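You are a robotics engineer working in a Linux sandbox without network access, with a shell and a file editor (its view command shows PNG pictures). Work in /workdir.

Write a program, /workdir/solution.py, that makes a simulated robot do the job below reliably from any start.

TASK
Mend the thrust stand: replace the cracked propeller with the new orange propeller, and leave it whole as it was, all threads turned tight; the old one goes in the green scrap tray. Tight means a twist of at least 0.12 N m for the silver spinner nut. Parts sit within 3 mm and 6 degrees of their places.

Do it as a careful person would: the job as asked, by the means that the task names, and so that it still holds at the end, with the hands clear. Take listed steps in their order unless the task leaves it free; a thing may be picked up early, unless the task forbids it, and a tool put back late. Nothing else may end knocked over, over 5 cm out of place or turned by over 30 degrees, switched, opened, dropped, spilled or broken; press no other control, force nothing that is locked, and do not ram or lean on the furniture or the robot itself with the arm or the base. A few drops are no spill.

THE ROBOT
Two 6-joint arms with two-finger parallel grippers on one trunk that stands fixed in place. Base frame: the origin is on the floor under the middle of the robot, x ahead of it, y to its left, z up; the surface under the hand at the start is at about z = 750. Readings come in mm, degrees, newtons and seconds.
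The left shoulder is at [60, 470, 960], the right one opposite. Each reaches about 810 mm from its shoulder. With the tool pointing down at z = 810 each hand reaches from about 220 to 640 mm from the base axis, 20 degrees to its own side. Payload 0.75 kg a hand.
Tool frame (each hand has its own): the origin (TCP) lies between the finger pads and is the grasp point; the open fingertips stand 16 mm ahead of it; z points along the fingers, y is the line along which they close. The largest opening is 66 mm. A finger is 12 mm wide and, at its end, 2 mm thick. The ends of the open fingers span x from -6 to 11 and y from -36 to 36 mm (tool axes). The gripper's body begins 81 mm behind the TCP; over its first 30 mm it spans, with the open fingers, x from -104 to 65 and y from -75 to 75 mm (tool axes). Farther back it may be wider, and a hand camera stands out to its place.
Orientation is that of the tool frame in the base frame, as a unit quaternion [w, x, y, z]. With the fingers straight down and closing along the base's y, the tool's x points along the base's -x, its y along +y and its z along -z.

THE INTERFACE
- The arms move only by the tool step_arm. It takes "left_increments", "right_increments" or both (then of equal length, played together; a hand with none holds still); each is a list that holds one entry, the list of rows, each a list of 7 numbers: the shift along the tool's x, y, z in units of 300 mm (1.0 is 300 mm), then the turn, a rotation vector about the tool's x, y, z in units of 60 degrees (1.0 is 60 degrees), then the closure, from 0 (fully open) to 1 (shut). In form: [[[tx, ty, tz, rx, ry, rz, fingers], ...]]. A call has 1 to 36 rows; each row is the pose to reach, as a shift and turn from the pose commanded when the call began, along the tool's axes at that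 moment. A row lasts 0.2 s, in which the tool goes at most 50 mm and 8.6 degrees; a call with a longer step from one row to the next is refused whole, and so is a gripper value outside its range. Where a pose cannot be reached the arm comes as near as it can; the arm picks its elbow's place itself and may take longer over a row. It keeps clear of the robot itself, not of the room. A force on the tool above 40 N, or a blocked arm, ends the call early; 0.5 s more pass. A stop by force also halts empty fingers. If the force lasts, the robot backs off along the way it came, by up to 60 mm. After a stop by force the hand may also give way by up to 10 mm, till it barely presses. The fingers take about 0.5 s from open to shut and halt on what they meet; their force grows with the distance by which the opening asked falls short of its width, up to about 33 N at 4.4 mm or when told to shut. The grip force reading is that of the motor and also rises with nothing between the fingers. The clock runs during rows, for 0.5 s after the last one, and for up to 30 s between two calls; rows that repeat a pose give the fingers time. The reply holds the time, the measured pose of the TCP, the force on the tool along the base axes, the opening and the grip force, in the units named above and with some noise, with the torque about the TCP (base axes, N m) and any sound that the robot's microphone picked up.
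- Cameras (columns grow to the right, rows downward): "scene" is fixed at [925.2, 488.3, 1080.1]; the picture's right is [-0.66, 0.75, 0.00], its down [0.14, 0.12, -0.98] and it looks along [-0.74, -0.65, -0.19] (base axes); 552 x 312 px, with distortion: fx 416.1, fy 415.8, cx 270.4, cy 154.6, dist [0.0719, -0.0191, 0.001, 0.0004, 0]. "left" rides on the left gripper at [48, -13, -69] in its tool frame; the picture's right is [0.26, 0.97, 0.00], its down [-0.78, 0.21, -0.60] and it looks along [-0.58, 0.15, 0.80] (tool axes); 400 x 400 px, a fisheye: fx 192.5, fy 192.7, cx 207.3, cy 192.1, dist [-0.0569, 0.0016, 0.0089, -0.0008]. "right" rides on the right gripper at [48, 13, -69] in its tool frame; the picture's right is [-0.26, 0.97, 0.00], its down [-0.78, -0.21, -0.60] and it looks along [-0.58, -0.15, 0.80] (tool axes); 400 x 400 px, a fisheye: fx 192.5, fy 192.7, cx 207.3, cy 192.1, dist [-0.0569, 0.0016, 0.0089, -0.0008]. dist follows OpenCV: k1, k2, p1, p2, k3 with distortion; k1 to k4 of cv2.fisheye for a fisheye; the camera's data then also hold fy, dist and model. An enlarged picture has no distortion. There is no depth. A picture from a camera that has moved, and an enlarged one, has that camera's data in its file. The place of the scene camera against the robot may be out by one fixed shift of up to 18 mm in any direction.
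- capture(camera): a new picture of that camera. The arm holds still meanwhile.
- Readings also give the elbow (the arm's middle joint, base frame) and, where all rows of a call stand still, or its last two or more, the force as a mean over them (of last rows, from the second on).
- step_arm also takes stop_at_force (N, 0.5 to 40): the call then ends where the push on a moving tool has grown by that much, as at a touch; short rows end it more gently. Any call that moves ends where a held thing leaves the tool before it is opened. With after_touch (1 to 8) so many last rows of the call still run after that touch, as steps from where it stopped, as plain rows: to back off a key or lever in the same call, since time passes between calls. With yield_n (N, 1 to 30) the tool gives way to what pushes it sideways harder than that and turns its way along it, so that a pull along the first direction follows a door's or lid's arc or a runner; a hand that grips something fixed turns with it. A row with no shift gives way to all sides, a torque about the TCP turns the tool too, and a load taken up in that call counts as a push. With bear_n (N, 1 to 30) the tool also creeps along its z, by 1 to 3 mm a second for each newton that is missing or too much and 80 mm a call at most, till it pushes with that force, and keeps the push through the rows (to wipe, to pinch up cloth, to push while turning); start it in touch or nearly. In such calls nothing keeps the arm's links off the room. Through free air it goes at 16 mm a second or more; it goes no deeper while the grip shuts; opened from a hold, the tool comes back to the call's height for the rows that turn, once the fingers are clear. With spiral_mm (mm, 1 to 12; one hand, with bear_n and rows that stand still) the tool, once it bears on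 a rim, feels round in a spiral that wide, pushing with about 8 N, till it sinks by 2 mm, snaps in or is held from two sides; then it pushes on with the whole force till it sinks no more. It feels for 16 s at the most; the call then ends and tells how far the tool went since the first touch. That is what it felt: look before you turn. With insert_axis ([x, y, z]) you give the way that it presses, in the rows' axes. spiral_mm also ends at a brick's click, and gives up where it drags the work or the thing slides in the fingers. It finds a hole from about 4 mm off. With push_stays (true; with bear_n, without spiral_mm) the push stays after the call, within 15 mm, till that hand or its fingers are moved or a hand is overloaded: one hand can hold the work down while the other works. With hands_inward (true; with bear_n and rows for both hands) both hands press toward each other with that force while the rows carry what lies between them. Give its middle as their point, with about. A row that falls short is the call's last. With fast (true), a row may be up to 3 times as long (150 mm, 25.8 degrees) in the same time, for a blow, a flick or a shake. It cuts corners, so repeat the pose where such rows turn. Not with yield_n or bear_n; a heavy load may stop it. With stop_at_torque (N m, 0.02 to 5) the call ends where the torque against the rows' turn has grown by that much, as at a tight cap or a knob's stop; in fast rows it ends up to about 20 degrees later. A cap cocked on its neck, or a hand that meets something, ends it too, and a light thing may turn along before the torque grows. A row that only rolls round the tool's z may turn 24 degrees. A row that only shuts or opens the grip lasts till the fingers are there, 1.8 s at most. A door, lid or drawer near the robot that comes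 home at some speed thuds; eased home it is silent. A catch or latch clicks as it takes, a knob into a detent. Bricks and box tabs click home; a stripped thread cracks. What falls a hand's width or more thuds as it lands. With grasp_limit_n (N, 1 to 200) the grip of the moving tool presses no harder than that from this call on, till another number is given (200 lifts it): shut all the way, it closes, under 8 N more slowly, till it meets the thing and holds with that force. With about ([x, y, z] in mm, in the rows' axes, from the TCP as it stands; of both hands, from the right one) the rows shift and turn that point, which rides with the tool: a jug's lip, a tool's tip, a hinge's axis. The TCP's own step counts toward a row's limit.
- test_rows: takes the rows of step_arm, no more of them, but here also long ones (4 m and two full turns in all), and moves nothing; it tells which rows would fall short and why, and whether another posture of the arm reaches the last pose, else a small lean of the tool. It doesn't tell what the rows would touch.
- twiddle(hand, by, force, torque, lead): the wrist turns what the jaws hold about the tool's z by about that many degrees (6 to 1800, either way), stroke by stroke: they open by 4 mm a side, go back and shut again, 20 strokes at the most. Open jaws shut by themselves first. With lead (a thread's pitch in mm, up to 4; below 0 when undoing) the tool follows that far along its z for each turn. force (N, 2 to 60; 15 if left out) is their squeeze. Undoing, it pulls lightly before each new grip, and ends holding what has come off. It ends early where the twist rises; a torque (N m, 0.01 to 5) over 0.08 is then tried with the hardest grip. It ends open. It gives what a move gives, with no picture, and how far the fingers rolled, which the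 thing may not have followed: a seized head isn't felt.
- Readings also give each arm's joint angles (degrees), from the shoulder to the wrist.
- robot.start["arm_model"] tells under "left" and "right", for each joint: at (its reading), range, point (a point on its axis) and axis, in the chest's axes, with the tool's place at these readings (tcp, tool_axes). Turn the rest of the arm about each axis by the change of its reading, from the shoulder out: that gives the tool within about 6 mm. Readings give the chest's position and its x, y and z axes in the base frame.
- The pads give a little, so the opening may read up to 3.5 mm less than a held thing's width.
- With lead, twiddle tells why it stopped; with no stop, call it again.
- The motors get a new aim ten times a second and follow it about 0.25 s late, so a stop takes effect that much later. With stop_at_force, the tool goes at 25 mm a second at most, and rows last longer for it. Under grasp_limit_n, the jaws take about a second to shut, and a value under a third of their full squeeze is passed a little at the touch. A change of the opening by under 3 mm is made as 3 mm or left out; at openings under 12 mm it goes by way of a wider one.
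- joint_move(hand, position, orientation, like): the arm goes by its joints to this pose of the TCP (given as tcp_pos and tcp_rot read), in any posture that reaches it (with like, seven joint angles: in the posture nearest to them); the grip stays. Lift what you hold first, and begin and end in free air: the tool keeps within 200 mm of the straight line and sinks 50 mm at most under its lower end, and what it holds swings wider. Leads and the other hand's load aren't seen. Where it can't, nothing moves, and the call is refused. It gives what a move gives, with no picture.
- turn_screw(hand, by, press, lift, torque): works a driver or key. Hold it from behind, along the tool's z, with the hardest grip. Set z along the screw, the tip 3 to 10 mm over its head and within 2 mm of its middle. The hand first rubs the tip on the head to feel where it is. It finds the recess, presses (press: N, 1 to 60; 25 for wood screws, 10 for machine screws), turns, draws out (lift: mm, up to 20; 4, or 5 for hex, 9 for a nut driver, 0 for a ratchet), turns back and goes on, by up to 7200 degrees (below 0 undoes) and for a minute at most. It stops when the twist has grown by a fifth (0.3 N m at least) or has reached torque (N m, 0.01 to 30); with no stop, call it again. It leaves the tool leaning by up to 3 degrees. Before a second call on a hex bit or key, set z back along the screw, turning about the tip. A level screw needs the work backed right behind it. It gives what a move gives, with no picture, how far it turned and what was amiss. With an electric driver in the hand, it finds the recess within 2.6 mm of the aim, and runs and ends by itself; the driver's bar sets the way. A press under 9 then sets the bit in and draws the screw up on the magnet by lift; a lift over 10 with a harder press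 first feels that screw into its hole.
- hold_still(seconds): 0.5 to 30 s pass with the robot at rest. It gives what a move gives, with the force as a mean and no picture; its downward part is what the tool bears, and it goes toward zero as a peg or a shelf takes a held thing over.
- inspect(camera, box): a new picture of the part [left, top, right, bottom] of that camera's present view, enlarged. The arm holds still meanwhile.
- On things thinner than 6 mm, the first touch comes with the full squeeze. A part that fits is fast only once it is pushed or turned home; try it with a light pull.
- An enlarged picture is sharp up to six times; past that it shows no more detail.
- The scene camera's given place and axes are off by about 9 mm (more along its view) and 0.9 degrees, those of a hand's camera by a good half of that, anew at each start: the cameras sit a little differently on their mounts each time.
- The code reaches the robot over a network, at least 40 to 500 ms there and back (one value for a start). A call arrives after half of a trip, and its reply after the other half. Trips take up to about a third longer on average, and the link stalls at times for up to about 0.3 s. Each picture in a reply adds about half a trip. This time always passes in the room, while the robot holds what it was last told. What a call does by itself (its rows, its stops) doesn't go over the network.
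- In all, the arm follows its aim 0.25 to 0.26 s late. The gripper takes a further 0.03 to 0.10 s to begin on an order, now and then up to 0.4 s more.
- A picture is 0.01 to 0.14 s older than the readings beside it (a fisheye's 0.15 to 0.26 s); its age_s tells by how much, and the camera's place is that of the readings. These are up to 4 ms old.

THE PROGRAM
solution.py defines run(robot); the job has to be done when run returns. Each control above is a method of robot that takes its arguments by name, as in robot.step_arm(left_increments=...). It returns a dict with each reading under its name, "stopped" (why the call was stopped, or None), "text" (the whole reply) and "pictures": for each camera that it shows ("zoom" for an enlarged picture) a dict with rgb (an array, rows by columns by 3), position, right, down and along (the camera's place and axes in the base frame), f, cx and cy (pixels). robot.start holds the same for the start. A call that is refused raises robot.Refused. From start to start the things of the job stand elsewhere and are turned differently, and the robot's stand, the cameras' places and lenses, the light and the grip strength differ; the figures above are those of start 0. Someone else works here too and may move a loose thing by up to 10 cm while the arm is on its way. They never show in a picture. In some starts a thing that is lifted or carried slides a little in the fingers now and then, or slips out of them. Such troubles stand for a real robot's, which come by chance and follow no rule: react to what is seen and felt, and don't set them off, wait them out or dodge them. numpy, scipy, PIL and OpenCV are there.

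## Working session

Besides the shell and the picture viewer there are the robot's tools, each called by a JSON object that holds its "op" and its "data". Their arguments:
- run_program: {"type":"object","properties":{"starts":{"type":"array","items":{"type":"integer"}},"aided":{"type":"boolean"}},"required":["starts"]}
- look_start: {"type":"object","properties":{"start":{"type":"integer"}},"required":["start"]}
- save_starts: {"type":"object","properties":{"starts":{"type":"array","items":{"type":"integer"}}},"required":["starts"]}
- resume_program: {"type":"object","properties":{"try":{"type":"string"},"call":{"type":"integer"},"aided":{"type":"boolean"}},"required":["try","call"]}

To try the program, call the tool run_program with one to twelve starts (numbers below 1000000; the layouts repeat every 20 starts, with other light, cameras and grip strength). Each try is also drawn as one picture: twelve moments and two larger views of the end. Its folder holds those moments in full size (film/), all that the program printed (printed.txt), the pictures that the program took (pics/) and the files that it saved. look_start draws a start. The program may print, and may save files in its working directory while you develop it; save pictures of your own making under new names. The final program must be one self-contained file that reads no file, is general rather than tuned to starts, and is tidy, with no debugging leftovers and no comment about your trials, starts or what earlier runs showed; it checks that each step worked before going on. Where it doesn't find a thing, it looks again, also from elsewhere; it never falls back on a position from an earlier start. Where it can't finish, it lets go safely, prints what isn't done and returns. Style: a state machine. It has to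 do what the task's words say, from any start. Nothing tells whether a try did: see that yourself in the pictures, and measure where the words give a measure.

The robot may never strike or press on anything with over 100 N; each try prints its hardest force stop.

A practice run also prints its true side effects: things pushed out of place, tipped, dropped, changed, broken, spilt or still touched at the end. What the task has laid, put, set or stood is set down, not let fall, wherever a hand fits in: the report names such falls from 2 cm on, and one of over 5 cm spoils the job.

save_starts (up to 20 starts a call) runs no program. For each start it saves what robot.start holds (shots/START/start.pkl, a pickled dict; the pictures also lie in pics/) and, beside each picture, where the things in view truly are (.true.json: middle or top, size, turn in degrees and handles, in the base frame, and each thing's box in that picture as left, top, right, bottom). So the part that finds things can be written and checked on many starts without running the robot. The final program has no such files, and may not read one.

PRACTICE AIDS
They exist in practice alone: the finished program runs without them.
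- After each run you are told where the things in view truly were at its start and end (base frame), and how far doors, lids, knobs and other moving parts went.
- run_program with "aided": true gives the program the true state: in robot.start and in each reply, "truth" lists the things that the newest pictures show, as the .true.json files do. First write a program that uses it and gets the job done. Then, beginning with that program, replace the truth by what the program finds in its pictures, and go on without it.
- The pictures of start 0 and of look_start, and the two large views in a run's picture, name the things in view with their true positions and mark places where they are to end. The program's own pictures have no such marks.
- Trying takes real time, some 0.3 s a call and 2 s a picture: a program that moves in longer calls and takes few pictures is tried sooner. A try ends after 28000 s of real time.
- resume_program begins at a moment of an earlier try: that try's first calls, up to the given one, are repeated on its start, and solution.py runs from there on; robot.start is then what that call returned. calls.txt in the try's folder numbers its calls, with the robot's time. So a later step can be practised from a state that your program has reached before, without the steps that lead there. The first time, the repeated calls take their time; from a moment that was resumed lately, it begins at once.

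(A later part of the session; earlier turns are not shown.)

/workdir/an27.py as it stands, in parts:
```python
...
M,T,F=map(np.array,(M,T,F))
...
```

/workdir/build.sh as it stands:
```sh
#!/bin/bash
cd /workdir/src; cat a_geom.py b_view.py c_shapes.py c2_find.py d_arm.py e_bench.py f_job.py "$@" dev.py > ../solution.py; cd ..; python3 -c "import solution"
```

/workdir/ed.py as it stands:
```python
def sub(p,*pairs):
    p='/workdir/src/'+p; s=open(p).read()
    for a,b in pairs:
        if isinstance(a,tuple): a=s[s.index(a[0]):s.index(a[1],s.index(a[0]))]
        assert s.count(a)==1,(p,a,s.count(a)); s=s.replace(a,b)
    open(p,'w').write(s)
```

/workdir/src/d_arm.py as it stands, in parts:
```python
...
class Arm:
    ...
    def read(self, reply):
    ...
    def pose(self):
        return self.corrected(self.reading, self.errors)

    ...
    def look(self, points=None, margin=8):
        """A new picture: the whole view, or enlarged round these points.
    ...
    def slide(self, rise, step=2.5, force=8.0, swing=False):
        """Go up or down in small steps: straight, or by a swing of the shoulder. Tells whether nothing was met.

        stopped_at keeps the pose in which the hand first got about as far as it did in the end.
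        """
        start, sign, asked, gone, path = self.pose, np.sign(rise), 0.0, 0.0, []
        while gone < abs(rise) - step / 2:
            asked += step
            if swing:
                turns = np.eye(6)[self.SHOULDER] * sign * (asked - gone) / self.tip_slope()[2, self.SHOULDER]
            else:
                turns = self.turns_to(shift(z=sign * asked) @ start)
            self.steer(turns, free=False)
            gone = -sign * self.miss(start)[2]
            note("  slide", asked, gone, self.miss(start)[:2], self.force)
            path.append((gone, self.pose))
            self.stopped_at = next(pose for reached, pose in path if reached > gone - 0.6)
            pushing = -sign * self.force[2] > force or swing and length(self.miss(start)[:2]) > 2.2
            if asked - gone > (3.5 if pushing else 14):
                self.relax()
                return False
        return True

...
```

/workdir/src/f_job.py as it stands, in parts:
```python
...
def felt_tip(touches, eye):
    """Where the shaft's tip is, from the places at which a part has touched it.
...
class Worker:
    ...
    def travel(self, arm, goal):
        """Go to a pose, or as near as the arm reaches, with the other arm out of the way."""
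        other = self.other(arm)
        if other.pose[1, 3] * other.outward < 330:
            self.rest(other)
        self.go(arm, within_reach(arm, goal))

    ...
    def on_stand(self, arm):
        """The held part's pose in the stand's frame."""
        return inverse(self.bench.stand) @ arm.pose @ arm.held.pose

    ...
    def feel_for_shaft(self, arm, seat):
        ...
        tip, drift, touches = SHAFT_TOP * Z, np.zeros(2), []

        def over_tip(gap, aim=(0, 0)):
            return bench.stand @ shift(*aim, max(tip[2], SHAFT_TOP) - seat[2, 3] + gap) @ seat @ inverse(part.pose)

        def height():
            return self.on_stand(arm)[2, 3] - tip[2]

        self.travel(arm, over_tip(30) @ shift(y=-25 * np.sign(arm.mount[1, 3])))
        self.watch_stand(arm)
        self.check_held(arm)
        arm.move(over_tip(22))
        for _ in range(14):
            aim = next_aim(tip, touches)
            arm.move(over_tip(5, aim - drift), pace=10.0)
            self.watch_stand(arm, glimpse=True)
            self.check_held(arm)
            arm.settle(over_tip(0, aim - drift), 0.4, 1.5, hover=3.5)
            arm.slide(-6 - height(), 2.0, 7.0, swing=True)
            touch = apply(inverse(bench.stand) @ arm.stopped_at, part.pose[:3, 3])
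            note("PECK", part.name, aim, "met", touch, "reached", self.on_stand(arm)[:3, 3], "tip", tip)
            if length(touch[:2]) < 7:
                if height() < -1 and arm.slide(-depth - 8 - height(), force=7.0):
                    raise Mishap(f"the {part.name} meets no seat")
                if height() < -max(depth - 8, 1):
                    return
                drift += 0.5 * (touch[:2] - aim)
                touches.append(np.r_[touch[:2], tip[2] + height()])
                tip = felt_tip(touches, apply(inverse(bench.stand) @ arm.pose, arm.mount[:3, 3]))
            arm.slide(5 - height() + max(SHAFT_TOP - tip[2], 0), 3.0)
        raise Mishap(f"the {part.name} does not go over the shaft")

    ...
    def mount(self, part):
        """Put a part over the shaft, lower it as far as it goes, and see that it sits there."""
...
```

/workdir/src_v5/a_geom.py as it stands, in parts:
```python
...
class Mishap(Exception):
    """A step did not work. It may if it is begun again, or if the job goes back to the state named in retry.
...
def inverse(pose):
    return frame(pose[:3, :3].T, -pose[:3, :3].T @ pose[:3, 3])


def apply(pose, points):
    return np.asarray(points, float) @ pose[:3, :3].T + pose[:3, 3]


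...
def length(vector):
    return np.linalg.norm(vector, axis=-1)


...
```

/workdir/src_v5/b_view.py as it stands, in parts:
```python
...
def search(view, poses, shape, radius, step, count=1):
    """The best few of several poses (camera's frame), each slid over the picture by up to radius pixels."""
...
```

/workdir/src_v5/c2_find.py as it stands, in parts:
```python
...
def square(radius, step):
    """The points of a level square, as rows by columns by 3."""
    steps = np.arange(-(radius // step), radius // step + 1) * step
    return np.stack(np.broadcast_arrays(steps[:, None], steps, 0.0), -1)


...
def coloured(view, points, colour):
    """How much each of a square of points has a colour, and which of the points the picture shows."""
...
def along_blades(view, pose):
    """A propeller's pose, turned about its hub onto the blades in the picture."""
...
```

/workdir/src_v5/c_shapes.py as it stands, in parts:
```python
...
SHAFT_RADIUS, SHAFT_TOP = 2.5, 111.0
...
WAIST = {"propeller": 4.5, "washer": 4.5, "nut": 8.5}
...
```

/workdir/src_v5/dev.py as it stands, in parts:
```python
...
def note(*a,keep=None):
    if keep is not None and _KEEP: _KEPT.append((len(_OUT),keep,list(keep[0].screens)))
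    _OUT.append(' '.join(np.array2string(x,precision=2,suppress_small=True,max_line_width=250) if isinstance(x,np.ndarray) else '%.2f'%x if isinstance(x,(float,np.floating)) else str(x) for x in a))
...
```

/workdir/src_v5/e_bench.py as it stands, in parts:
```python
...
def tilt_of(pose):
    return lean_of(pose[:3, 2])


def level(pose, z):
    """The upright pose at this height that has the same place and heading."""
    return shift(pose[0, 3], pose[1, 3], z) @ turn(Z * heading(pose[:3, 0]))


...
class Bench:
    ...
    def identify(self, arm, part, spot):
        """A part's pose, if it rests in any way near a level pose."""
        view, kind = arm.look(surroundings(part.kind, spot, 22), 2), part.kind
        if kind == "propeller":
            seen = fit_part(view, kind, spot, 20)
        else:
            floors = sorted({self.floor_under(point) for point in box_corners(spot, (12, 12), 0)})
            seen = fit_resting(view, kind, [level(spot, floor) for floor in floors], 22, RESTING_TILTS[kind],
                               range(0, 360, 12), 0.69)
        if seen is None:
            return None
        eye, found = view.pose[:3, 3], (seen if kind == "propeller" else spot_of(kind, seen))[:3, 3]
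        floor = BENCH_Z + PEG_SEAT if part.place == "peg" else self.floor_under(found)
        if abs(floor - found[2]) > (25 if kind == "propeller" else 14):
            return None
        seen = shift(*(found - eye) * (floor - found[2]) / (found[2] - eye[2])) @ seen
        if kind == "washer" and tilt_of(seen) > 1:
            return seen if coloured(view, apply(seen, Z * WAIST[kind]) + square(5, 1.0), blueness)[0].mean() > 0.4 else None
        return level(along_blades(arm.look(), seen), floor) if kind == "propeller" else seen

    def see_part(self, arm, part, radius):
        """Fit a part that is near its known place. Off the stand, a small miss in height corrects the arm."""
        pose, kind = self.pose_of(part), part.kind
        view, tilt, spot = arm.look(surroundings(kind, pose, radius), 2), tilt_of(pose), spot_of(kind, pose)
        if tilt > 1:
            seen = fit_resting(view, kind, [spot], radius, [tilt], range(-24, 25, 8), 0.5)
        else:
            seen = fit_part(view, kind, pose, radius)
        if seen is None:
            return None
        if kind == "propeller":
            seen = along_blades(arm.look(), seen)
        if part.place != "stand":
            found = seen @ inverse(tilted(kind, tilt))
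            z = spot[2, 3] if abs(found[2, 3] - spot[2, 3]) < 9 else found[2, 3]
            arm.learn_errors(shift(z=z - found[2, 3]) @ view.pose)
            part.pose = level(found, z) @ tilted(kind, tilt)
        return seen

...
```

{"op": "run_program", "data": {"starts": [52,36,72,53], "aided": true}}

```text
start 52: the program ran to its end; ended at 853 s after 587 calls; force stops 0; side effects: none; picture: runs/031_start52/film.png
truly, at the start (base frame, mm): new orange propeller middle [379.0, 113.0, 772.0], turned -13.0 degrees; blue thrust washer middle [425.0, -70.0, 848.0], turned -90.0 degrees; silver spinner nut middle [425.0, -70.0, 867.0], turned -90.0 degrees; cracked propeller middle [425.0, -70.0, 839.0], turned -90.0 degrees; green scrap tray top [384.0, -209.0, 754.0], turned -90.0 degrees; green scrap tray middle [384.0, -209.0, 761.0], turned -90.0 degrees; thrust stand middle [425.0, -70.0, 806.0], turned -90.0 degrees; propeller peg middle [379.0, 113.0, 763.0], turned -103.0 degrees; red propeller nut middle [686.0, -279.0, 947.0], turned -90.0 degrees; motor bell middle [686.0, -279.0, 925.0], turned to 0.0 degrees (shut 0.0, open 360.0); roll stick middle [395.0, 302.0, 816.0], turned to -0.0 degrees (shut -25.0, open 25.0); long-nose pliers middle [695.0, -305.0, 759.0], turned -85.0 degrees; transmitter power button middle [395.0, 350.0, 792.0], slid to -0.0 (shut 0.0, open 2.0); pliers handle middle [712.0, -289.0, 759.0], turned to -0.0 degrees (shut 0.0, open 35.0); radio transmitter middle [417.0, 350.0, 771.0], turned -90.0 degrees; throttle stick middle [383.0, 398.0, 813.0], turned to -25.0 degrees (shut -25.0, open 25.0)
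truly, at the end (base frame, mm): new orange propeller middle [424.0, -70.0, 839.0], turned -91.0 degrees; blue thrust washer middle [425.0, -70.0, 848.0], turned -99.0 degrees; silver spinner nut middle [424.0, -70.0, 867.0], turned 157.0 degrees; cracked propeller middle [383.0, -207.0, 758.0], turned 179.0 degrees; green scrap tray top [384.0, -208.0, 754.0], turned -90.0 degrees; roll stick middle [395.0, 302.0, 816.0], turned to -0.0 degrees (shut -25.0, open 25.0); transmitter power button middle [395.0, 350.0, 792.0], slid to -0.0 (shut 0.0, open 2.0); radio transmitter middle [417.0, 350.0, 771.0], turned -90.0 degrees; green scrap tray middle [384.0, -208.0, 761.0], turned -90.0 degrees; propeller peg middle [379.0, 114.0, 763.0], turned -103.0 degrees; thrust stand middle [424.0, -70.0, 806.0], turned -90.0 degrees; red propeller nut middle [686.0, -279.0, 947.0], turned -90.0 degrees; motor bell middle [686.0, -279.0, 925.0], turned to 0.0 degrees (shut 0.0, open 360.0); long-nose pliers middle [695.0, -305.0, 759.0], turned -85.0 degrees
truly, parts that move: motor bell turns from 0 (shut) to 360 (open) degrees: 0 at the start, 0 to 0 on the way, 0 at the end; roll stick turns from -25 (shut) to 25 (open) degrees: -0 at the start, -0 to -0 on the way, -0 at the end; transmitter power button slides from 0 (shut) to 2 (open) mm: -0 at the start, -0 to -0 on the way, -0 at the end; pliers handle turns from 0 (shut) to 35 (open) degrees: -0 at the start, -0 to -0 on the way, -0 at the end; throttle stick turns from -25 (shut) to 25 (open) degrees: -25 at the start, -25 to -25 on the way, -25 at the end; scale pan slides from -1 (shut) to 4 (open) mm: 0.1 at the start, 0.1 to 0.1 on the way, 0.1 at the end; arming switch turns from -25 (shut) to 25 (open) degrees: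 -25 at the start, -25 to -25 on the way, -25 at the end; tare button slides from 0 (shut) to 2 (open) mm: -0 at the start, -0 to -0 on the way, -0 at the end

start 36: the program ran to its end; ended at 732 s after 541 calls; force stops 0; side effects: none; picture: runs/031_start36/film.png
truly, at the start (base frame, mm): new orange propeller middle [408.0, 94.0, 772.0], turned -11.0 degrees; blue thrust washer middle [375.0, -70.0, 848.0], turned -90.0 degrees; silver spinner nut middle [375.0, -70.0, 867.0], turned -90.0 degrees; cracked propeller middle [375.0, -70.0, 839.0], turned -90.0 degrees; green scrap tray top [391.0, -278.0, 754.0], turned -115.0 degrees; green scrap tray middle [391.0, -278.0, 761.0], turned -115.0 degrees; red propeller nut middle [636.0, -279.0, 947.0], turned -90.0 degrees; motor bell middle [636.0, -279.0, 925.0], turned to 0.0 degrees (shut 0.0, open 360.0); thrust stand middle [375.0, -70.0, 806.0], turned -90.0 degrees; propeller peg middle [408.0, 94.0, 763.0], turned -101.0 degrees; roll stick middle [345.0, 302.0, 816.0], turned to -0.0 degrees (shut -25.0, open 25.0); transmitter power button middle [345.0, 350.0, 792.0], slid to -0.0 (shut 0.0, open 2.0); long-nose pliers middle [645.0, -305.0, 759.0], turned -85.0 degrees; radio transmitter middle [367.0, 350.0, 771.0], turned -90.0 degrees; throttle stick middle [333.0, 398.0, 813.0], turned to -25.0 degrees (shut -25.0, open 25.0); pliers handle middle [662.0, -289.0, 759.0], turned to -0.0 degrees (shut 0.0, open 35.0)
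truly, at the end (base frame, mm): new orange propeller middle [375.0, -70.0, 839.0], turned -90.0 degrees; blue thrust washer middle [375.0, -70.0, 848.0], turned -58.0 degrees; silver spinner nut middle [375.0, -70.0, 867.0], turned 141.0 degrees; cracked propeller middle [391.0, -277.0, 758.0], turned 156.0 degrees; green scrap tray top [391.0, -278.0, 754.0], turned -115.0 degrees; roll stick middle [345.0, 302.0, 816.0], turned to -0.0 degrees (shut -25.0, open 25.0); transmitter power button middle [345.0, 350.0, 792.0], slid to -0.0 (shut 0.0, open 2.0); radio transmitter middle [367.0, 350.0, 771.0], turned -90.0 degrees; green scrap tray middle [391.0, -278.0, 761.0], turned -115.0 degrees; red propeller nut middle [636.0, -279.0, 947.0], turned -90.0 degrees; motor bell middle [636.0, -279.0, 925.0], turned to 0.0 degrees (shut 0.0, open 360.0); propeller peg middle [408.0, 95.0, 763.0], turned -101.0 degrees; thrust stand middle [375.0, -70.0, 806.0], turned -90.0 degrees; long-nose pliers middle [645.0, -305.0, 759.0], turned -85.0 degrees; motor bell middle [636.0, -620.0, 925.0], turned to 0.0 degrees (shut 0.0, open 360.0); spare radio receiver middle [620.0, -594.0, 763.0], turned -63.0 degrees
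truly, parts that move: motor bell turns from 0 (shut) to 360 (open) degrees: 0 at the start, 0 to 0 on the way, 0 at the end; roll stick turns from -25 (shut) to 25 (open) degrees: -0 at the start, -0 to -0 on the way, -0 at the end; transmitter power button slides from 0 (shut) to 2 (open) mm: -0 at the start, -0 to -0 on the way, -0 at the end; throttle stick turns from -25 (shut) to 25 (open) degrees: -25 at the start, -25 to -25 on the way, -25 at the end; pliers handle turns from 0 (shut) to 35 (open) degrees: -0 at the start, -0 to -0 on the way, -0 at the end; arming switch turns from -25 (shut) to 25 (open) degrees: -25 at the start, -25 to -25 on the way, -25 at the end; motor bell turns from 0 (shut) to 360 (open) degrees: 0 at the start, 0 to 0 on the way, 0 at the end; motor bell turns from 0 (shut) to 360 (open) degrees: 0 at the start, 0 to 0 on the way, 0 at the end

start 72: the program ran to its end; ended at 772 s after 549 calls; force stops 0; side effects: none; picture: runs/031_start72/film.png
truly, at the start (base frame, mm): new orange propeller middle [379.0, 113.0, 772.0], turned -13.0 degrees; blue thrust washer middle [425.0, -70.0, 848.0], turned -90.0 degrees; silver spinner nut middle [425.0, -70.0, 867.0], turned -90.0 degrees; cracked propeller middle [425.0, -70.0, 839.0], turned -90.0 degrees; green scrap tray top [384.0, -209.0, 754.0], turned -90.0 degrees; propeller peg middle [379.0, 113.0, 763.0], turned -103.0 degrees; roll stick middle [395.0, 302.0, 816.0], turned to -0.0 degrees (shut -25.0, open 25.0); green scrap tray middle [384.0, -209.0, 761.0], turned -90.0 degrees; transmitter power button middle [395.0, 350.0, 792.0], slid to -0.0 (shut 0.0, open 2.0); thrust stand middle [425.0, -70.0, 806.0], turned -90.0 degrees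; radio transmitter middle [418.0, 350.0, 771.0], turned -90.0 degrees; throttle stick middle [383.0, 398.0, 813.0], turned to -25.0 degrees (shut -25.0, open 25.0); arming switch middle [450.0, 418.0, 806.0], turned to -25.0 degrees (shut -25.0, open 25.0); red propeller nut middle [686.0, -280.0, 947.0], turned -90.0 degrees; motor bell middle [686.0, -280.0, 925.0], turned to 0.0 degrees (shut 0.0, open 360.0)
truly, at the end (base frame, mm): new orange propeller middle [425.0, -70.0, 839.0], turned -91.0 degrees; blue thrust washer middle [425.0, -70.0, 848.0], turned -134.0 degrees; silver spinner nut middle [425.0, -70.0, 867.0], turned 155.0 degrees; cracked propeller middle [381.0, -208.0, 758.0], turned 180.0 degrees; green scrap tray top [384.0, -209.0, 754.0], turned -90.0 degrees; throttle stick middle [383.0, 398.0, 813.0], turned to -25.0 degrees (shut -25.0, open 25.0); roll stick middle [395.0, 302.0, 816.0], turned to -0.0 degrees (shut -25.0, open 25.0); radio transmitter middle [418.0, 350.0, 771.0], turned -90.0 degrees; arming switch middle [450.0, 418.0, 806.0], turned to -25.0 degrees (shut -25.0, open 25.0); green scrap tray middle [384.0, -209.0, 761.0], turned -90.0 degrees; propeller peg middle [379.0, 113.0, 763.0], turned -103.0 degrees; thrust stand middle [425.0, -70.0, 806.0], turned -90.0 degrees; red propeller nut middle [686.0, -280.0, 947.0], turned -90.0 degrees; motor bell middle [686.0, -280.0, 925.0], turned to 0.0 degrees (shut 0.0, open 360.0); bench scale middle [650.0, 420.0, 761.0], turned -90.0 degrees; scale pan middle [674.0, 420.0, 778.0], slid to 0.1 (shut -1.0, open 4.0)
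truly, parts that move: roll stick turns from -25 (shut) to 25 (open) degrees: -0 at the start, -0 to -0 on the way, -0 at the end; transmitter power button slides from 0 (shut) to 2 (open) mm: -0 at the start, -0 to -0 on the way, -0 at the end; throttle stick turns from -25 (shut) to 25 (open) degrees: -25 at the start, -25 to -25 on the way, -25 at the end; arming switch turns from -25 (shut) to 25 (open) degrees: -25 at the start, -25 to -25 on the way, -25 at the end; motor bell turns from 0 (shut) to 360 (open) degrees: 0 at the start, 0 to 0 on the way, 0 at the end; tare button slides from 0 (shut) to 2 (open) mm: -0 at the start, -0 to -0 on the way, -0 at the end; scale power button slides from 0 (shut) to 2 (open) mm: -0 at the start, -0 to -0 on the way, -0 at the end; pliers handle turns from 0 (shut) to 35 (open) degrees: -0 at the start, -0 to -0 on the way, -0 at the end

start 53: the program ran to its end; ended at 780 s after 522 calls; force stops 0; side effects: none; picture: runs/031_start53/film.png
truly, at the start (base frame, mm): new orange propeller middle [494.0, 318.0, 772.0], turned 20.0 degrees; blue thrust washer middle [425.0, 130.0, 848.0], turned -90.0 degrees; silver spinner nut middle [425.0, 130.0, 867.0], turned -90.0 degrees; cracked propeller middle [425.0, 130.0, 839.0], turned -90.0 degrees; green scrap tray top [472.0, -34.0, 754.0], turned -102.0 degrees; roll stick middle [395.0, 502.0, 816.0], turned to -0.0 degrees (shut -25.0, open 25.0); green scrap tray middle [472.0, -34.0, 761.0], turned -102.0 degrees; propeller peg middle [494.0, 318.0, 763.0], turned -70.0 degrees; thrust stand middle [425.0, 130.0, 806.0], turned -90.0 degrees; transmitter power button middle [395.0, 550.0, 792.0], slid to -0.0 (shut 0.0, open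 2.0); radio transmitter middle [417.0, 550.0, 771.0], turned -90.0 degrees; throttle stick middle [383.0, 598.0, 813.0], turned to -25.0 degrees (shut -25.0, open 25.0); red propeller nut middle [686.0, -79.0, 947.0], turned -90.0 degrees; motor bell middle [686.0, -79.0, 925.0], turned to 0.0 degrees (shut 0.0, open 360.0); arming switch middle [450.0, 619.0, 806.0], turned to -25.0 degrees (shut -25.0, open 25.0); long-nose pliers middle [695.0, -105.0, 759.0], turned -85.0 degrees
truly, at the end (base frame, mm): new orange propeller middle [425.0, 130.0, 839.0], turned -90.0 degrees; blue thrust washer middle [425.0, 130.0, 848.0], turned -129.0 degrees; silver spinner nut middle [425.0, 130.0, 867.0], turned 161.0 degrees; cracked propeller middle [480.0, -45.0, 758.0], turned -13.0 degrees; green scrap tray top [472.0, -35.0, 754.0], turned -102.0 degrees; roll stick middle [395.0, 502.0, 816.0], turned to -0.0 degrees (shut -25.0, open 25.0); radio transmitter middle [417.0, 550.0, 771.0], turned -90.0 degrees; propeller peg middle [493.0, 318.0, 763.0], turned -70.0 degrees; thrust stand middle [425.0, 130.0, 806.0], turned -90.0 degrees; red propeller nut middle [686.0, -420.0, 947.0], turned -90.0 degrees; motor bell middle [686.0, -420.0, 925.0], turned to 0.0 degrees (shut 0.0, open 360.0); five-wire signal lead middle [657.0, -456.0, 757.0], turned -90.0 degrees; spare radio receiver middle [670.0, -394.0, 763.0], turned -63.0 degrees; green scrap tray middle [472.0, -35.0, 761.0], turned -102.0 degrees
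truly, parts that move: roll stick turns from -25 (shut) to 25 (open) degrees: -0 at the start, -0 to -0 on the way, -0 at the end; transmitter power button slides from 0 (shut) to 2 (open) mm: -0 at the start, -0 to -0 on the way, -0 at the end; throttle stick turns from -25 (shut) to 25 (open) degrees: -25 at the start, -25 to -25 on the way, -25 at the end; motor bell turns from 0 (shut) to 360 (open) degrees: 0 at the start, 0 to 0 on the way, 0 at the end; arming switch turns from -25 (shut) to 25 (open) degrees: -25 at the start, -25 to -25 on the way, -25 at the end; motor bell turns from 0 (shut) to 360 (open) degrees: 0 at the start, 0 to 0 on the way, 0 at the end; motor bell turns from 0 (shut) to 360 (open) degrees: 0 at the start, 0 to 0 on the way, 0 at the end; pliers handle turns from 0 (shut) to 35 (open) degrees: -0 at the start, -0 to -0 on the way, -0 at the end
```

```bash
cd /workdir && for s in 52 36 72 53; do echo "== $s"; grep "PECK\|MISHAP\|IN TRAY\|SEAT" runs/031_start$s/notes.txt | cut -c1-170; done; n=$(grep -n "===== scrap" runs/031_start53/notes.txt | head -1 | cut -d: -f1); sed -n "$n,$((n+100))p" runs/031_start53/notes.txt | grep -v "    #\|settle" | awk '/===== fit/{exit} {print}' | tail -42 | cut -c1-130
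```

```text
== 52
IN TRAY [-0.67  1.36  4.    0.    0.   -1.05]
PECK new propeller [0. 0.] met [  1.49  -2.53 116.28] reached [  1.67  -3.27 117.81] tip [  0.   0. 111.]
PECK new propeller [-0.75  4.3 ] met [  0.07   5.42 112.77] reached [  2.13   4.16 112.79] tip [ -0.75   4.3  116.81]
PECK new propeller [-0.37  2.59] met [ -0.81   2.47 105.63] reached [ -0.81   2.47 105.63] tip [ -0.37   2.59 114.14]
SEAT [ -1.06   1.8   89.04  -0.17  -0.1  -90.06]
PECK thrust washer [0. 0.] met [  0.75   0.3  105.09] reached [  0.75   0.3  105.09] tip [  0.   0. 111.]
SEAT [ 0.47  0.56 94.69 -1.13  0.61 -0.02]
PECK spinner nut [0. 0.] met [ -0.36  -0.3  108.71] reached [ -0.36  -0.3  108.61] tip [  0.   0. 111.]
SEAT [ -0.38  -0.28 108.6   -0.4    0.56  -0.63]
IN TRAY [-0.28  1.19  4.    0.    0.   -0.67]
== 36
IN TRAY [-0.6   2.43  4.    0.    0.    1.61]
PECK new propeller [0. 0.] met [ -0.76   0.51 104.67] reached [ -0.76   0.51 104.67] tip [  0.   0. 111.]
SEAT [ -0.37   0.51  90.95  -0.16   1.82 -89.29]
PECK thrust washer [0. 0.] met [ -0.16  -0.32 105.21] reached [ -0.16  -0.32 105.21] tip [  0.   0. 111.]
SEAT [ 0.23  0.56 94.07 -0.33 -0.85 14.75]
PECK spinner nut [0. 0.] met [ -0.24   0.03 109.42] reached [ -0.56  -0.3  109.52] tip [  0.   0. 111.]
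PECK spinner nut [0.3 0. ] met [  2.28   1.97 111.97] reached [  2.87   2.67 111.86] tip [  0.   0. 111.]
PECK spinner nut [0.3 0. ] met [  0.24  -0.63 109.03] reached [  0.21  -0.57 109.03] tip [  0.   0. 111.]
SEAT [  0.22  -0.48 109.02   0.73  -0.49  -0.3 ]
IN TRAY [-1.94  1.4   4.    0.    0.    1.52]
== 72
IN TRAY [-3.05  0.76  4.    0.    0.   -0.32]
PECK new propeller [0. 0.] met [  0.34   0.03 112.42] reached [  1.03  -1.11 112.16] tip [  0.   0. 111.]
PECK new propeller [-0.3  0. ] met [ -1.09  -0.12 104.86] reached [ -1.09  -0.12 104.86] tip [  0.   0. 111.]
SEAT [ -0.29   0.24  86.07  -0.71   0.48 -90.38]
PECK thrust washer [0. 0.] met [ -0.32  -0.53 105.66] reached [ -0.32  -0.53 105.66] tip [  0.   0. 111.]
SEAT [  0.25   0.2   94.61   0.42  -0.63 -45.25]
PECK spinner nut [0. 0.] met [ -0.18   0.27 108.86] reached [ -0.21   0.24 108.85] tip [  0.   0. 111.]
SEAT [ -0.24   0.22 108.84  -0.98   1.62  -0.6 ]
IN TRAY [-0.05  0.91  4.    0.    0.   -0.33]
== 53
IN TRAY [ 7.57 -6.74  4.    0.    0.   -0.69]
PECK new propeller [0. 0.] met [  1.58  -0.59 111.94] reached [  2.15  -1.08 111.77] tip [  0.   0. 111.]
PECK new propeller [0. 0.] met [ -0.33   0.1  104.6 ] reached [ -0.33   0.1  104.6 ] tip [  0.   0. 111.]
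SEAT [ -0.22   0.09  86.02   0.88   0.72 -90.06]
PECK thrust washer [0. 0.] met [  0.83  -1.04 104.97] reached [  0.83  -1.04 104.97] tip [  0.   0. 111.]
SEAT [ 1.14 -0.98 94.48  1.07  0.76  0.63]
PECK spinner nut [0. 0.] met [ -0.22   0.31 108.62] reached [ -0.22   0.31 108.52] tip [  0.   0. 111.]
SEAT [ -0.25   0.23 108.56   0.46   0.17   0.12]
IN TRAY [ 7.71 -6.18  4.    0.    0.   -0.73]
    T#221 old:(470, -30, 830, -12, 3)
    T#222 old:(474, -37, 790, -12, 3)
fit_part propeller 1.50 1.00 55 [ 0.01  0.02 -0.08  0.02  0.07  0.  ]
held [ 5.67  0.17 17.61] slid [-0.73  0.01  0.6   0.02  0.07  0.79]
    T#225 old:(476, -39, 783, -13, 2)
    T#226 old:(474, -37, 771, -13, 2)
  slide 2.50 11.90 [ 1.92 -1.61] [-1.3  1.   1.7]
    T#227 old:(475, -38, 770, -13, 2)
  slide 5.00 13.78 [ 1.71 -0.87] [ 3.4 -6.8 -2.3]
    T#228 old:(477, -38, 774, -13, 2)
  slide 7.50 9.11 [-0.63 -0.48] [-6.8 11.4  0.7]
    T#229 old:(476, -38, 768, -13, 2)
  slide 10.00 14.66 [ 0.26 -0.79] [ 5.5 -8.9  0.4]
    T#230 old:(476, -39, 769, -13, 2)
  slide 12.50 14.50 [0.33 0.15] [ 1.6 -1.7 -2.7]
    T#231 old:(476, -40, 770, -13, 2)
  slide 15.00 12.88 [0.22 0.87] [-7.4 10.5  0. ]
    T#232 old:(476, -37, 765, -13, 2)
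  slide 17.50 17.71 [ 0.58 -1.81] [-5.4  9.3  0.9]
    T#233 old:(477, -41, 766, -13, 1)
  slide 20.00 17.12 [-0.28  2.37] [ 5.7 -8.1 -1.6]
    T#234 old:(477, -39, 763, -13, 2)
  slide 22.50 20.20 [-0.67  0.02] [ 1.5 -2.7 -1.5]
    T#235 old:(476, -39, 764, -13, 1)
  slide 25.00 19.03 [-0.06  0.63] [-6.1  8.8 -0.4]
    T#236 old:(478, -41, 763, -13, 1)
  slide 27.50 19.50 [-1.29  2.27] [  9.2 -12.6  -2.8]
    T#237 old:(477, -40, 760, -13, 1)
  slide 30.00 22.61 [-0.6   1.04] [-2.3  3.7  1.6]
    T#238 old:(478, -40, 764, -13, 1)
  slide 32.50 19.28 [-1.36  1.52] [-6.8 10.  -0.7]
    T#239 old:(479, -44, 766, -13, 1)
  slide 35.00 16.50 [-2.3   4.79] [ 7.  -8.3 -1.2]
    T#240 old:(478, -43, 759, -13, 1)
    T#241 old:(479, -44, 758, -13, 0)
    T#242 old:(480, -45, 758, -13, 0) tray:(472, -35, 761, -102, 0)
fit_part propeller 0.50 0.92 78 [ 1.73 -2.59  4.51 -1.89 -0.93 -0.  ]
fit_part propeller 0.50 0.99 81 [ 0.76  5.94 -0.01  0.09  0.21 -0.  ]
FOUND cracked propeller [478.94 -42.56 754.     0.     0.    -9.69]
match tray [472.52 -34.73 750.     0.     0.    -9.  ] 0.78
match tray [472.52 -34.73 750.     0.     0.    -9.  ] 0.78
IN TRAY [ 7.57 -6.74  4.    0.    0.   -0.69]
```

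```bash
cd /workdir && n=$(grep -n "PECK spinner" runs/031_start36/notes.txt | head -1 | cut -d: -f1); sed -n "$((n-10)),$((n+36))p" runs/031_start36/notes.txt | grep -v "    #" | cut -c1-130
```

```text
  settle [-0.72 -0.57 -3.14  0.28 -0.52  0.68] 0.38 -0.36
    T#387 nut:(376, -69, 875, 157, 2)
  slide 2.00 2.21 [-0.13  0.08] [-5.7 -6.4  1.5]
    T#388 nut:(376, -69, 874, 157, 2)
  slide 4.00 2.41 [-0.23 -0.02] [-6.2 -6.1  1.9]
    T#389 nut:(375, -70, 872, 156, 0)
  slide 6.00 4.72 [0.92 0.49] [-5.6 -6.3  3.9]
  slide 8.00 4.72 [0.92 0.49] [-2.3 -3.3  4.6]
  slide 10.00 4.72 [0.94 0.42] [-6.1 -7.3  4.8]
  slide 12.00 4.71 [0.92 0.46] [-3.1 -4.4  8.1]
PECK spinner nut [0. 0.] met [ -0.24   0.03 109.42] reached [ -0.56  -0.3  109.52] tip [  0.   0. 111.]
  slide 2.50 0.11 [-0.6  -0.57] [2.8 4.6 8.5]
  slide 5.00 0.21 [-0.6  -0.67] [0.7 0.3 9.9]
    T#396 nut:(375, -70, 873, 156, 0)
    T#397 nut:(376, -70, 876, 156, 0)
  slide 3.00 2.30 [-0.09 -0.26] [ 0.2  0.9 -3.9]
    T#398 nut:(376, -69, 878, 156, 0)
  slide 6.00 5.30 [-0.54 -0.61] [ 1.2  2.6 -3.9]
    T#399 nut:(376, -70, 879, 156, 1)
see_stand right False 0.78 131 tilt [ 0.1  -0.32] z 750.72 moved [-0.57  0.24 -0.  ]
fit_part nut 1.50 0.69 61 [-0.09 -0.82  0.05 -0.21 -0.06 -0.  ]
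held [ 0.46  0.18 18.79] slid [-0.98 -1.15  0.5  -0.21 -0.06 -0.  ]
  settle [-0.49  0.87 -5.    0.67 -0.26  0.42] 1.57 1.50
    T#402 nut:(375, -69, 879, 156, 1)
  settle [-0.15 -0.09 -5.07  0.42 -0.34  0.42] 0.74 1.57
    T#403 nut:(376, -69, 879, 156, 2)
  settle [-0.63 -0.73 -4.45  0.26 -0.33  0.42] 0.17 0.95
    T#404 nut:(376, -68, 879, 156, 2)
  slide 2.00 0.39 [-0.43 -0.36] [ 0.5 -0.2  2.2]
    T#405 nut:(376, -68, 876, 156, 2)
  slide 4.00 2.59 [-0.53 -0.2 ] [1.1 1.6 1.5]
    T#406 nut:(377, -68, 876, 156, 2)
  slide 6.00 3.48 [-1.28 -1.19] [0.3 0.7 3.3]
    T#407 nut:(378, -67, 875, 156, 2)
  slide 8.00 3.69 [-1.88 -1.86] [0.6 1.7 6.5]
PECK spinner nut [0.3 0. ] met [  2.28   1.97 111.97] reached [  2.87   2.67 111.86] tip [  0.   0. 111.]
    T#409 nut:(377, -67, 879, 156, 3)
  slide 3.00 3.70 [0.16 0.19] [ 1.5  2.4 -4.2]
    T#410 nut:(375, -71, 879, 157, 2)
see_stand right False 0.80 131 tilt [-0.02  0.14] z 749.47 moved [ 0.1  -0.08 -0.01]
fit_part nut 1.50 0.66 59 [ 0.2   0.16 -0.04  0.28 -0.6  -0.  ]
held [ 0.31 -0.02 18.83] slid [-0.78 -1.    0.46  0.28 -0.6  -0.  ]
  settle [-0.4   0.47 -4.66 -0.63  0.76 -0.13] 1.14 1.16
```

```bash
cd /workdir && cat > /tmp/e3.py <<'E'
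from ed import sub
s=open('src/f_job.py').read()
a=s.index("        def height():"); b=s.index("        self.travel(arm, over_tip(30)")
s=s[:a]+'''        def slide_to(gap, **options):
            """Tells whether the part got that far over the tip, and where it stopped."""
            freely = arm.slide(tip[2] + gap - self.on_stand(arm)[2, 3], **options)
            return freely, apply(inverse(bench.stand) @ arm.stopped_at, part.pose[:3, 3])

'''+s[b:]
a=s.index("            arm.slide(-6 - height()"); b=s.index("        raise Mishap(f\"the {part.name} does not go over")
s=s[:a]+'''            touch = slide_to(-6, step=2.0, force=7.0, swing=True)[1]
            note("PECK", part.name, aim, "met", touch, "reached", self.on_stand(arm)[:3, 3], "tip", tip)
            if length(touch[:2]) < 7:
                if touch[2] < tip[2] - 0.8:
                    freely, touch = slide_to(-depth - 8, force=7.0)
                    if freely:
                        raise Mishap(f"the {part.name} meets no seat")
                if touch[2] < tip[2] - np.clip(depth - 8, 0.8, 8):
                    return
                drift += 0.5 * (touch[:2] - aim)
                touches.append(touch)
                tip = felt_tip(touches, apply(inverse(bench.stand) @ arm.pose, arm.mount[:3, 3]))
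            slide_to(5 + max(SHAFT_TOP - tip[2], 0), step=3.0)
'''+s[b:]
open('src/f_job.py','w').write(s)
sub('d_arm.py',("""        start, sign, asked, gone, path = self.pose, np.sign(rise), 0.0, 0.0, []
""","""        start, sign, asked, gone, path = self.pose, np.sign(rise), 0.0, 0.0, []
        self.stopped_at = start
"""))
E
python3 /tmp/e3.py; ./build.sh; for s in 9 10; do echo "== $s"; n=$(grep -n "DROP cracked" runs/028_start$s/notes.txt | head -1 | cut -d: -f1); sed -n "$n,$((n+140))p" runs/028_start$s/notes.txt | grep -v "    #\|settle\|slide\|^see_stand\|^match stand" | cut -c1-120 | head -24; done
```

```text
== 9
DROP cracked propeller [ 437.92 -127.19  916.4 ]
    T#251 old:(444, -136, 771, -111, 126)
!#251 None ['heard: thud'] [465.7, -165.1, 918.6] F [9.4, 6.3, 0.0] open 45.70
MISHAP scrap dropped
===== recover
===== scrap
fit_part propeller 0.50 0.46 38 [-3.54 16.76 -8.33  0.02 -0.02  0.  ]
fit_part propeller 12 0.35 29 [-10.09  12.58  -9.82   4.84 -11.61  -0.47]
match propeller [ 439.84 -139.88  754.      0.      0.     69.  ] 0.68
match propeller [ 442.84 -139.88  754.      0.      0.     69.  ] 0.63
fit_part propeller 0.50 0.45 35 [ 0.07  0.98  3.42 -0.04 -0.03 -0.  ]
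fit_part propeller 12 0.51 43 [-1.44 -0.2   1.3  -6.35  9.24 -0.  ]
match propeller [ 421.84 -184.88  754.      0.      0.     66.  ] 0.52
match propeller [ 424.84 -184.88  754.      0.      0.     69.  ] 0.50
fit_part propeller 0.50 0.31 26 [10.57 -0.62 20.76 -0.13 -0.03 -0.  ]
fit_part propeller 12 0.33 28 [17.43 -0.23 21.93  0.3  10.02  0.66]
match propeller [457.84 -97.88 754.     0.     0.    69.  ] 0.43
match propeller [457.84 -97.88 754.     0.     0.    69.  ] 0.39
fit_part propeller 0.50 0.38 32 [22.67  5.42 -5.75 -0.04  0.05  0.  ]
fit_part propeller 12 0.44 38 [11.45  8.42 37.36 -5.48 24.06 -2.63]
match propeller [ 403.84 -226.88  754.      0.      0.     66.  ] 0.34
match propeller [ 412.84 -229.88  754.      0.      0.     72.  ] 0.30
fit_part propeller 0.50 0.23 19 [21.77 -2.84 -8.55  0.05 -0.04 -0.  ]
fit_part propeller 12 0.33 28 [ 26.4   -4.19 -18.04  -1.35 -23.7   -0.19]
== 10
DROP cracked propeller [362.48  -7.46 915.96]
    T#234 old:(377, -16, 754, 171, 0)
MISHAP scrap dropped
===== recover
===== scrap
fit_part propeller 0.50 0.51 42 [  7.3   16.08 -11.21  -0.03   0.07   0.  ]
fit_part propeller 12 0.52 45 [  8.07  18.23 -19.76   1.16  11.99   0.68]
match propeller [372.55 -17.23 754.     0.     0.    -6.  ] 0.80
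match propeller [378.55 -17.23 754.     0.     0.    -6.  ] 0.82
fit_part propeller 0.50 0.90 71 [-2.48 -1.33 -3.69  0.28 -0.01  0.  ]
FOUND cracked propeller [375.97 -18.27 750.     0.     0.    -6.19]
PLAN cracked propeller inf None
PLAN cracked propeller inf None
MISHAP scrap no hand can move the cracked propeller
===== recover
===== scrap
fit_part propeller 0.50 0.91 72 [ 0.38  0.68  0.78  0.37 -0.06  0.  ]
FOUND cracked propeller [376.47 -17.58 750.     0.     0.    -6.21]
PLAN cracked propeller inf None
PLAN cracked propeller inf None
MISHAP scrap no hand can move the cracked propeller
===== recover
===== scrap
fit_part propeller 0.50 0.96 76 [-1.22  0.43  0.52  0.11  0.06 -0.  ]
```

```bash
cd /workdir && cat > final.sh <<'E'
#!/bin/bash
cd /workdir/src; cat a_geom.py b_view.py c_shapes.py c2_find.py d_arm.py e_bench.py f_job.py | grep -v '^\s*note(' > ../tmp/final.py; cd ..; python3 lint.py tmp/final.py; cp tmp/final.py solution.py; python3 -c "import solution"; wc -l solution.py
E
chmod +x final.sh; cat > lint.py <<'E'
import ast,sys,re,builtins
src=open(sys.argv[1]).read(); T=ast.parse(src)
for i,l in enumerate(src.split('\n'),1):
    if len(l)>120: print('long',i,len(l))
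    if l!=l.rstrip(): print('trailing',i)
if re.search(r'\n{4,}',src): print('blank runs',[src[:m.start()].count('\n') for m in re.finditer(r'\n{4,}',src)])
loads=[n.id for n in ast.walk(T) if isinstance(n,ast.Name) and isinstance(n.ctx,ast.Load)]
attrs=[n.attr for n in ast.walk(T) if isinstance(n,ast.Attribute) and isinstance(n.ctx,ast.Load)]
strs=[n.value for n in ast.walk(T) if isinstance(n,ast.Constant) and isinstance(n.value,str)]
for n in T.body:
    names=[]
    if isinstance(n,(ast.FunctionDef,ast.ClassDef)): names=[n.name]
    elif isinstance(n,ast.Assign): names=[m.id for t in n.targets for m in ast.walk(t) if isinstance(m,ast.Name)]
    elif isinstance(n,(ast.Import,ast.ImportFrom)): names=[a.asname or a.name for a in n.names]
    for x in names:
        if x not in loads and x!='run': print('unused global',x)
for n in ast.walk(T):
    if isinstance(n,ast.ClassDef):
        for m in n.body:
            if isinstance(m,ast.FunctionDef) and m.name not in attrs and m.name not in strs and m.name!='__init__': print('unused method',n.name,m.name)
    if isinstance(n,ast.Attribute) and isinstance(n.ctx,ast.Store) and n.attr not in attrs and n.attr not in strs: print('unused attr',n.attr,n.lineno)
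    if isinstance(n,ast.FunctionDef):
        ld={m.id for m in ast.walk(n) if isinstance(m,ast.Name) and isinstance(m.ctx,ast.Load)}
        st={m.id for m in ast.walk(n) if isinstance(m,ast.Name) and isinstance(m.ctx,ast.Store)}|{a.arg for a in n.args.args}
        for x in st-ld-{'_','self'}: print('unused local',n.name,x)
stores={n.id for n in ast.walk(T) if isinstance(n,ast.Name) and isinstance(n.ctx,ast.Store)}|{n.name for n in ast.walk(T) if isinstance(n,(ast.FunctionDef,ast.ClassDef))}|{n.arg for n in ast.walk(T) if isinstance(n,ast.arg)}|{a.asname or a.name for n in ast.walk(T) if isinstance(n,(ast.Import,ast.ImportFrom)) for a in n.names}|{n.name for n in ast.walk(T) if isinstance(n,ast.ExceptHandler)}
print('undefined',set(loads)-stores-set(dir(builtins)))
E
./final.sh; for r in runs/029_* runs/030_* runs/031_*; do echo -n "$r "; grep "^held" $r/notes.txt | tr -d '[]' | awk '{m=sqrt($6*$6+$7*$7+$8*$8); if(m>M)M=m; t=sqrt($9*$9+$10*$10); if(t>T)T=t} END{printf "%.1f %.1f; ", M, T}'; done
```

```text
long 1134 124
unused local blueness green
unused local roughness red
unused local roughness blue
undefined set()
1924 solution.py
runs/029_start1 2.7 1.0; runs/029_start10 3.0 0.7; runs/029_start16 1.0 0.5; runs/029_start17 1.8 3.9; runs/029_start18 1.8 0.9; runs/029_start4 1.9 1.4; runs/030_start23 2.7 0.6; runs/030_start28 1.6 1.8; runs/030_start29 1.7 0.9; runs/030_start31 1.2 2.5; runs/030_start34 1.9 1.9; runs/030_start39 3.5 0.7; runs/030_start47 1.0 0.7; runs/030_start52 1.6 1.6; runs/031_start36 1.8 2.2; runs/031_start52 1.6 0.7; runs/031_start53 1.5 1.9; runs/031_start72 1.0 1.0; 
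```

```bash
cd /workdir && cat > /tmp/e4.py <<'E'
from ed import sub
s=open('src/e_bench.py').read()
a=s.index('        if kind == "washer" and tilt_of(seen) > 1:'); b=s.index("    def see_part(")
s=s[:a]+'''        if kind == "propeller":
            return level(along_blades(arm.look(), seen), floor)
        if kind == "washer" and tilt_of(seen) > 1:
            blue = coloured(view, apply(seen, Z * WAIST[kind]) + square(5, 1.0), blueness)[0]
            return seen if blue.mean() > 0.4 else None
        return seen

'''+s[b:]
open('src/e_bench.py','w').write(s)
E
python3 /tmp/e4.py; ./final.sh; ./build.sh
```

```text
unused local blueness green
unused local roughness blue
unused local roughness red
undefined set()
1927 solution.py
```

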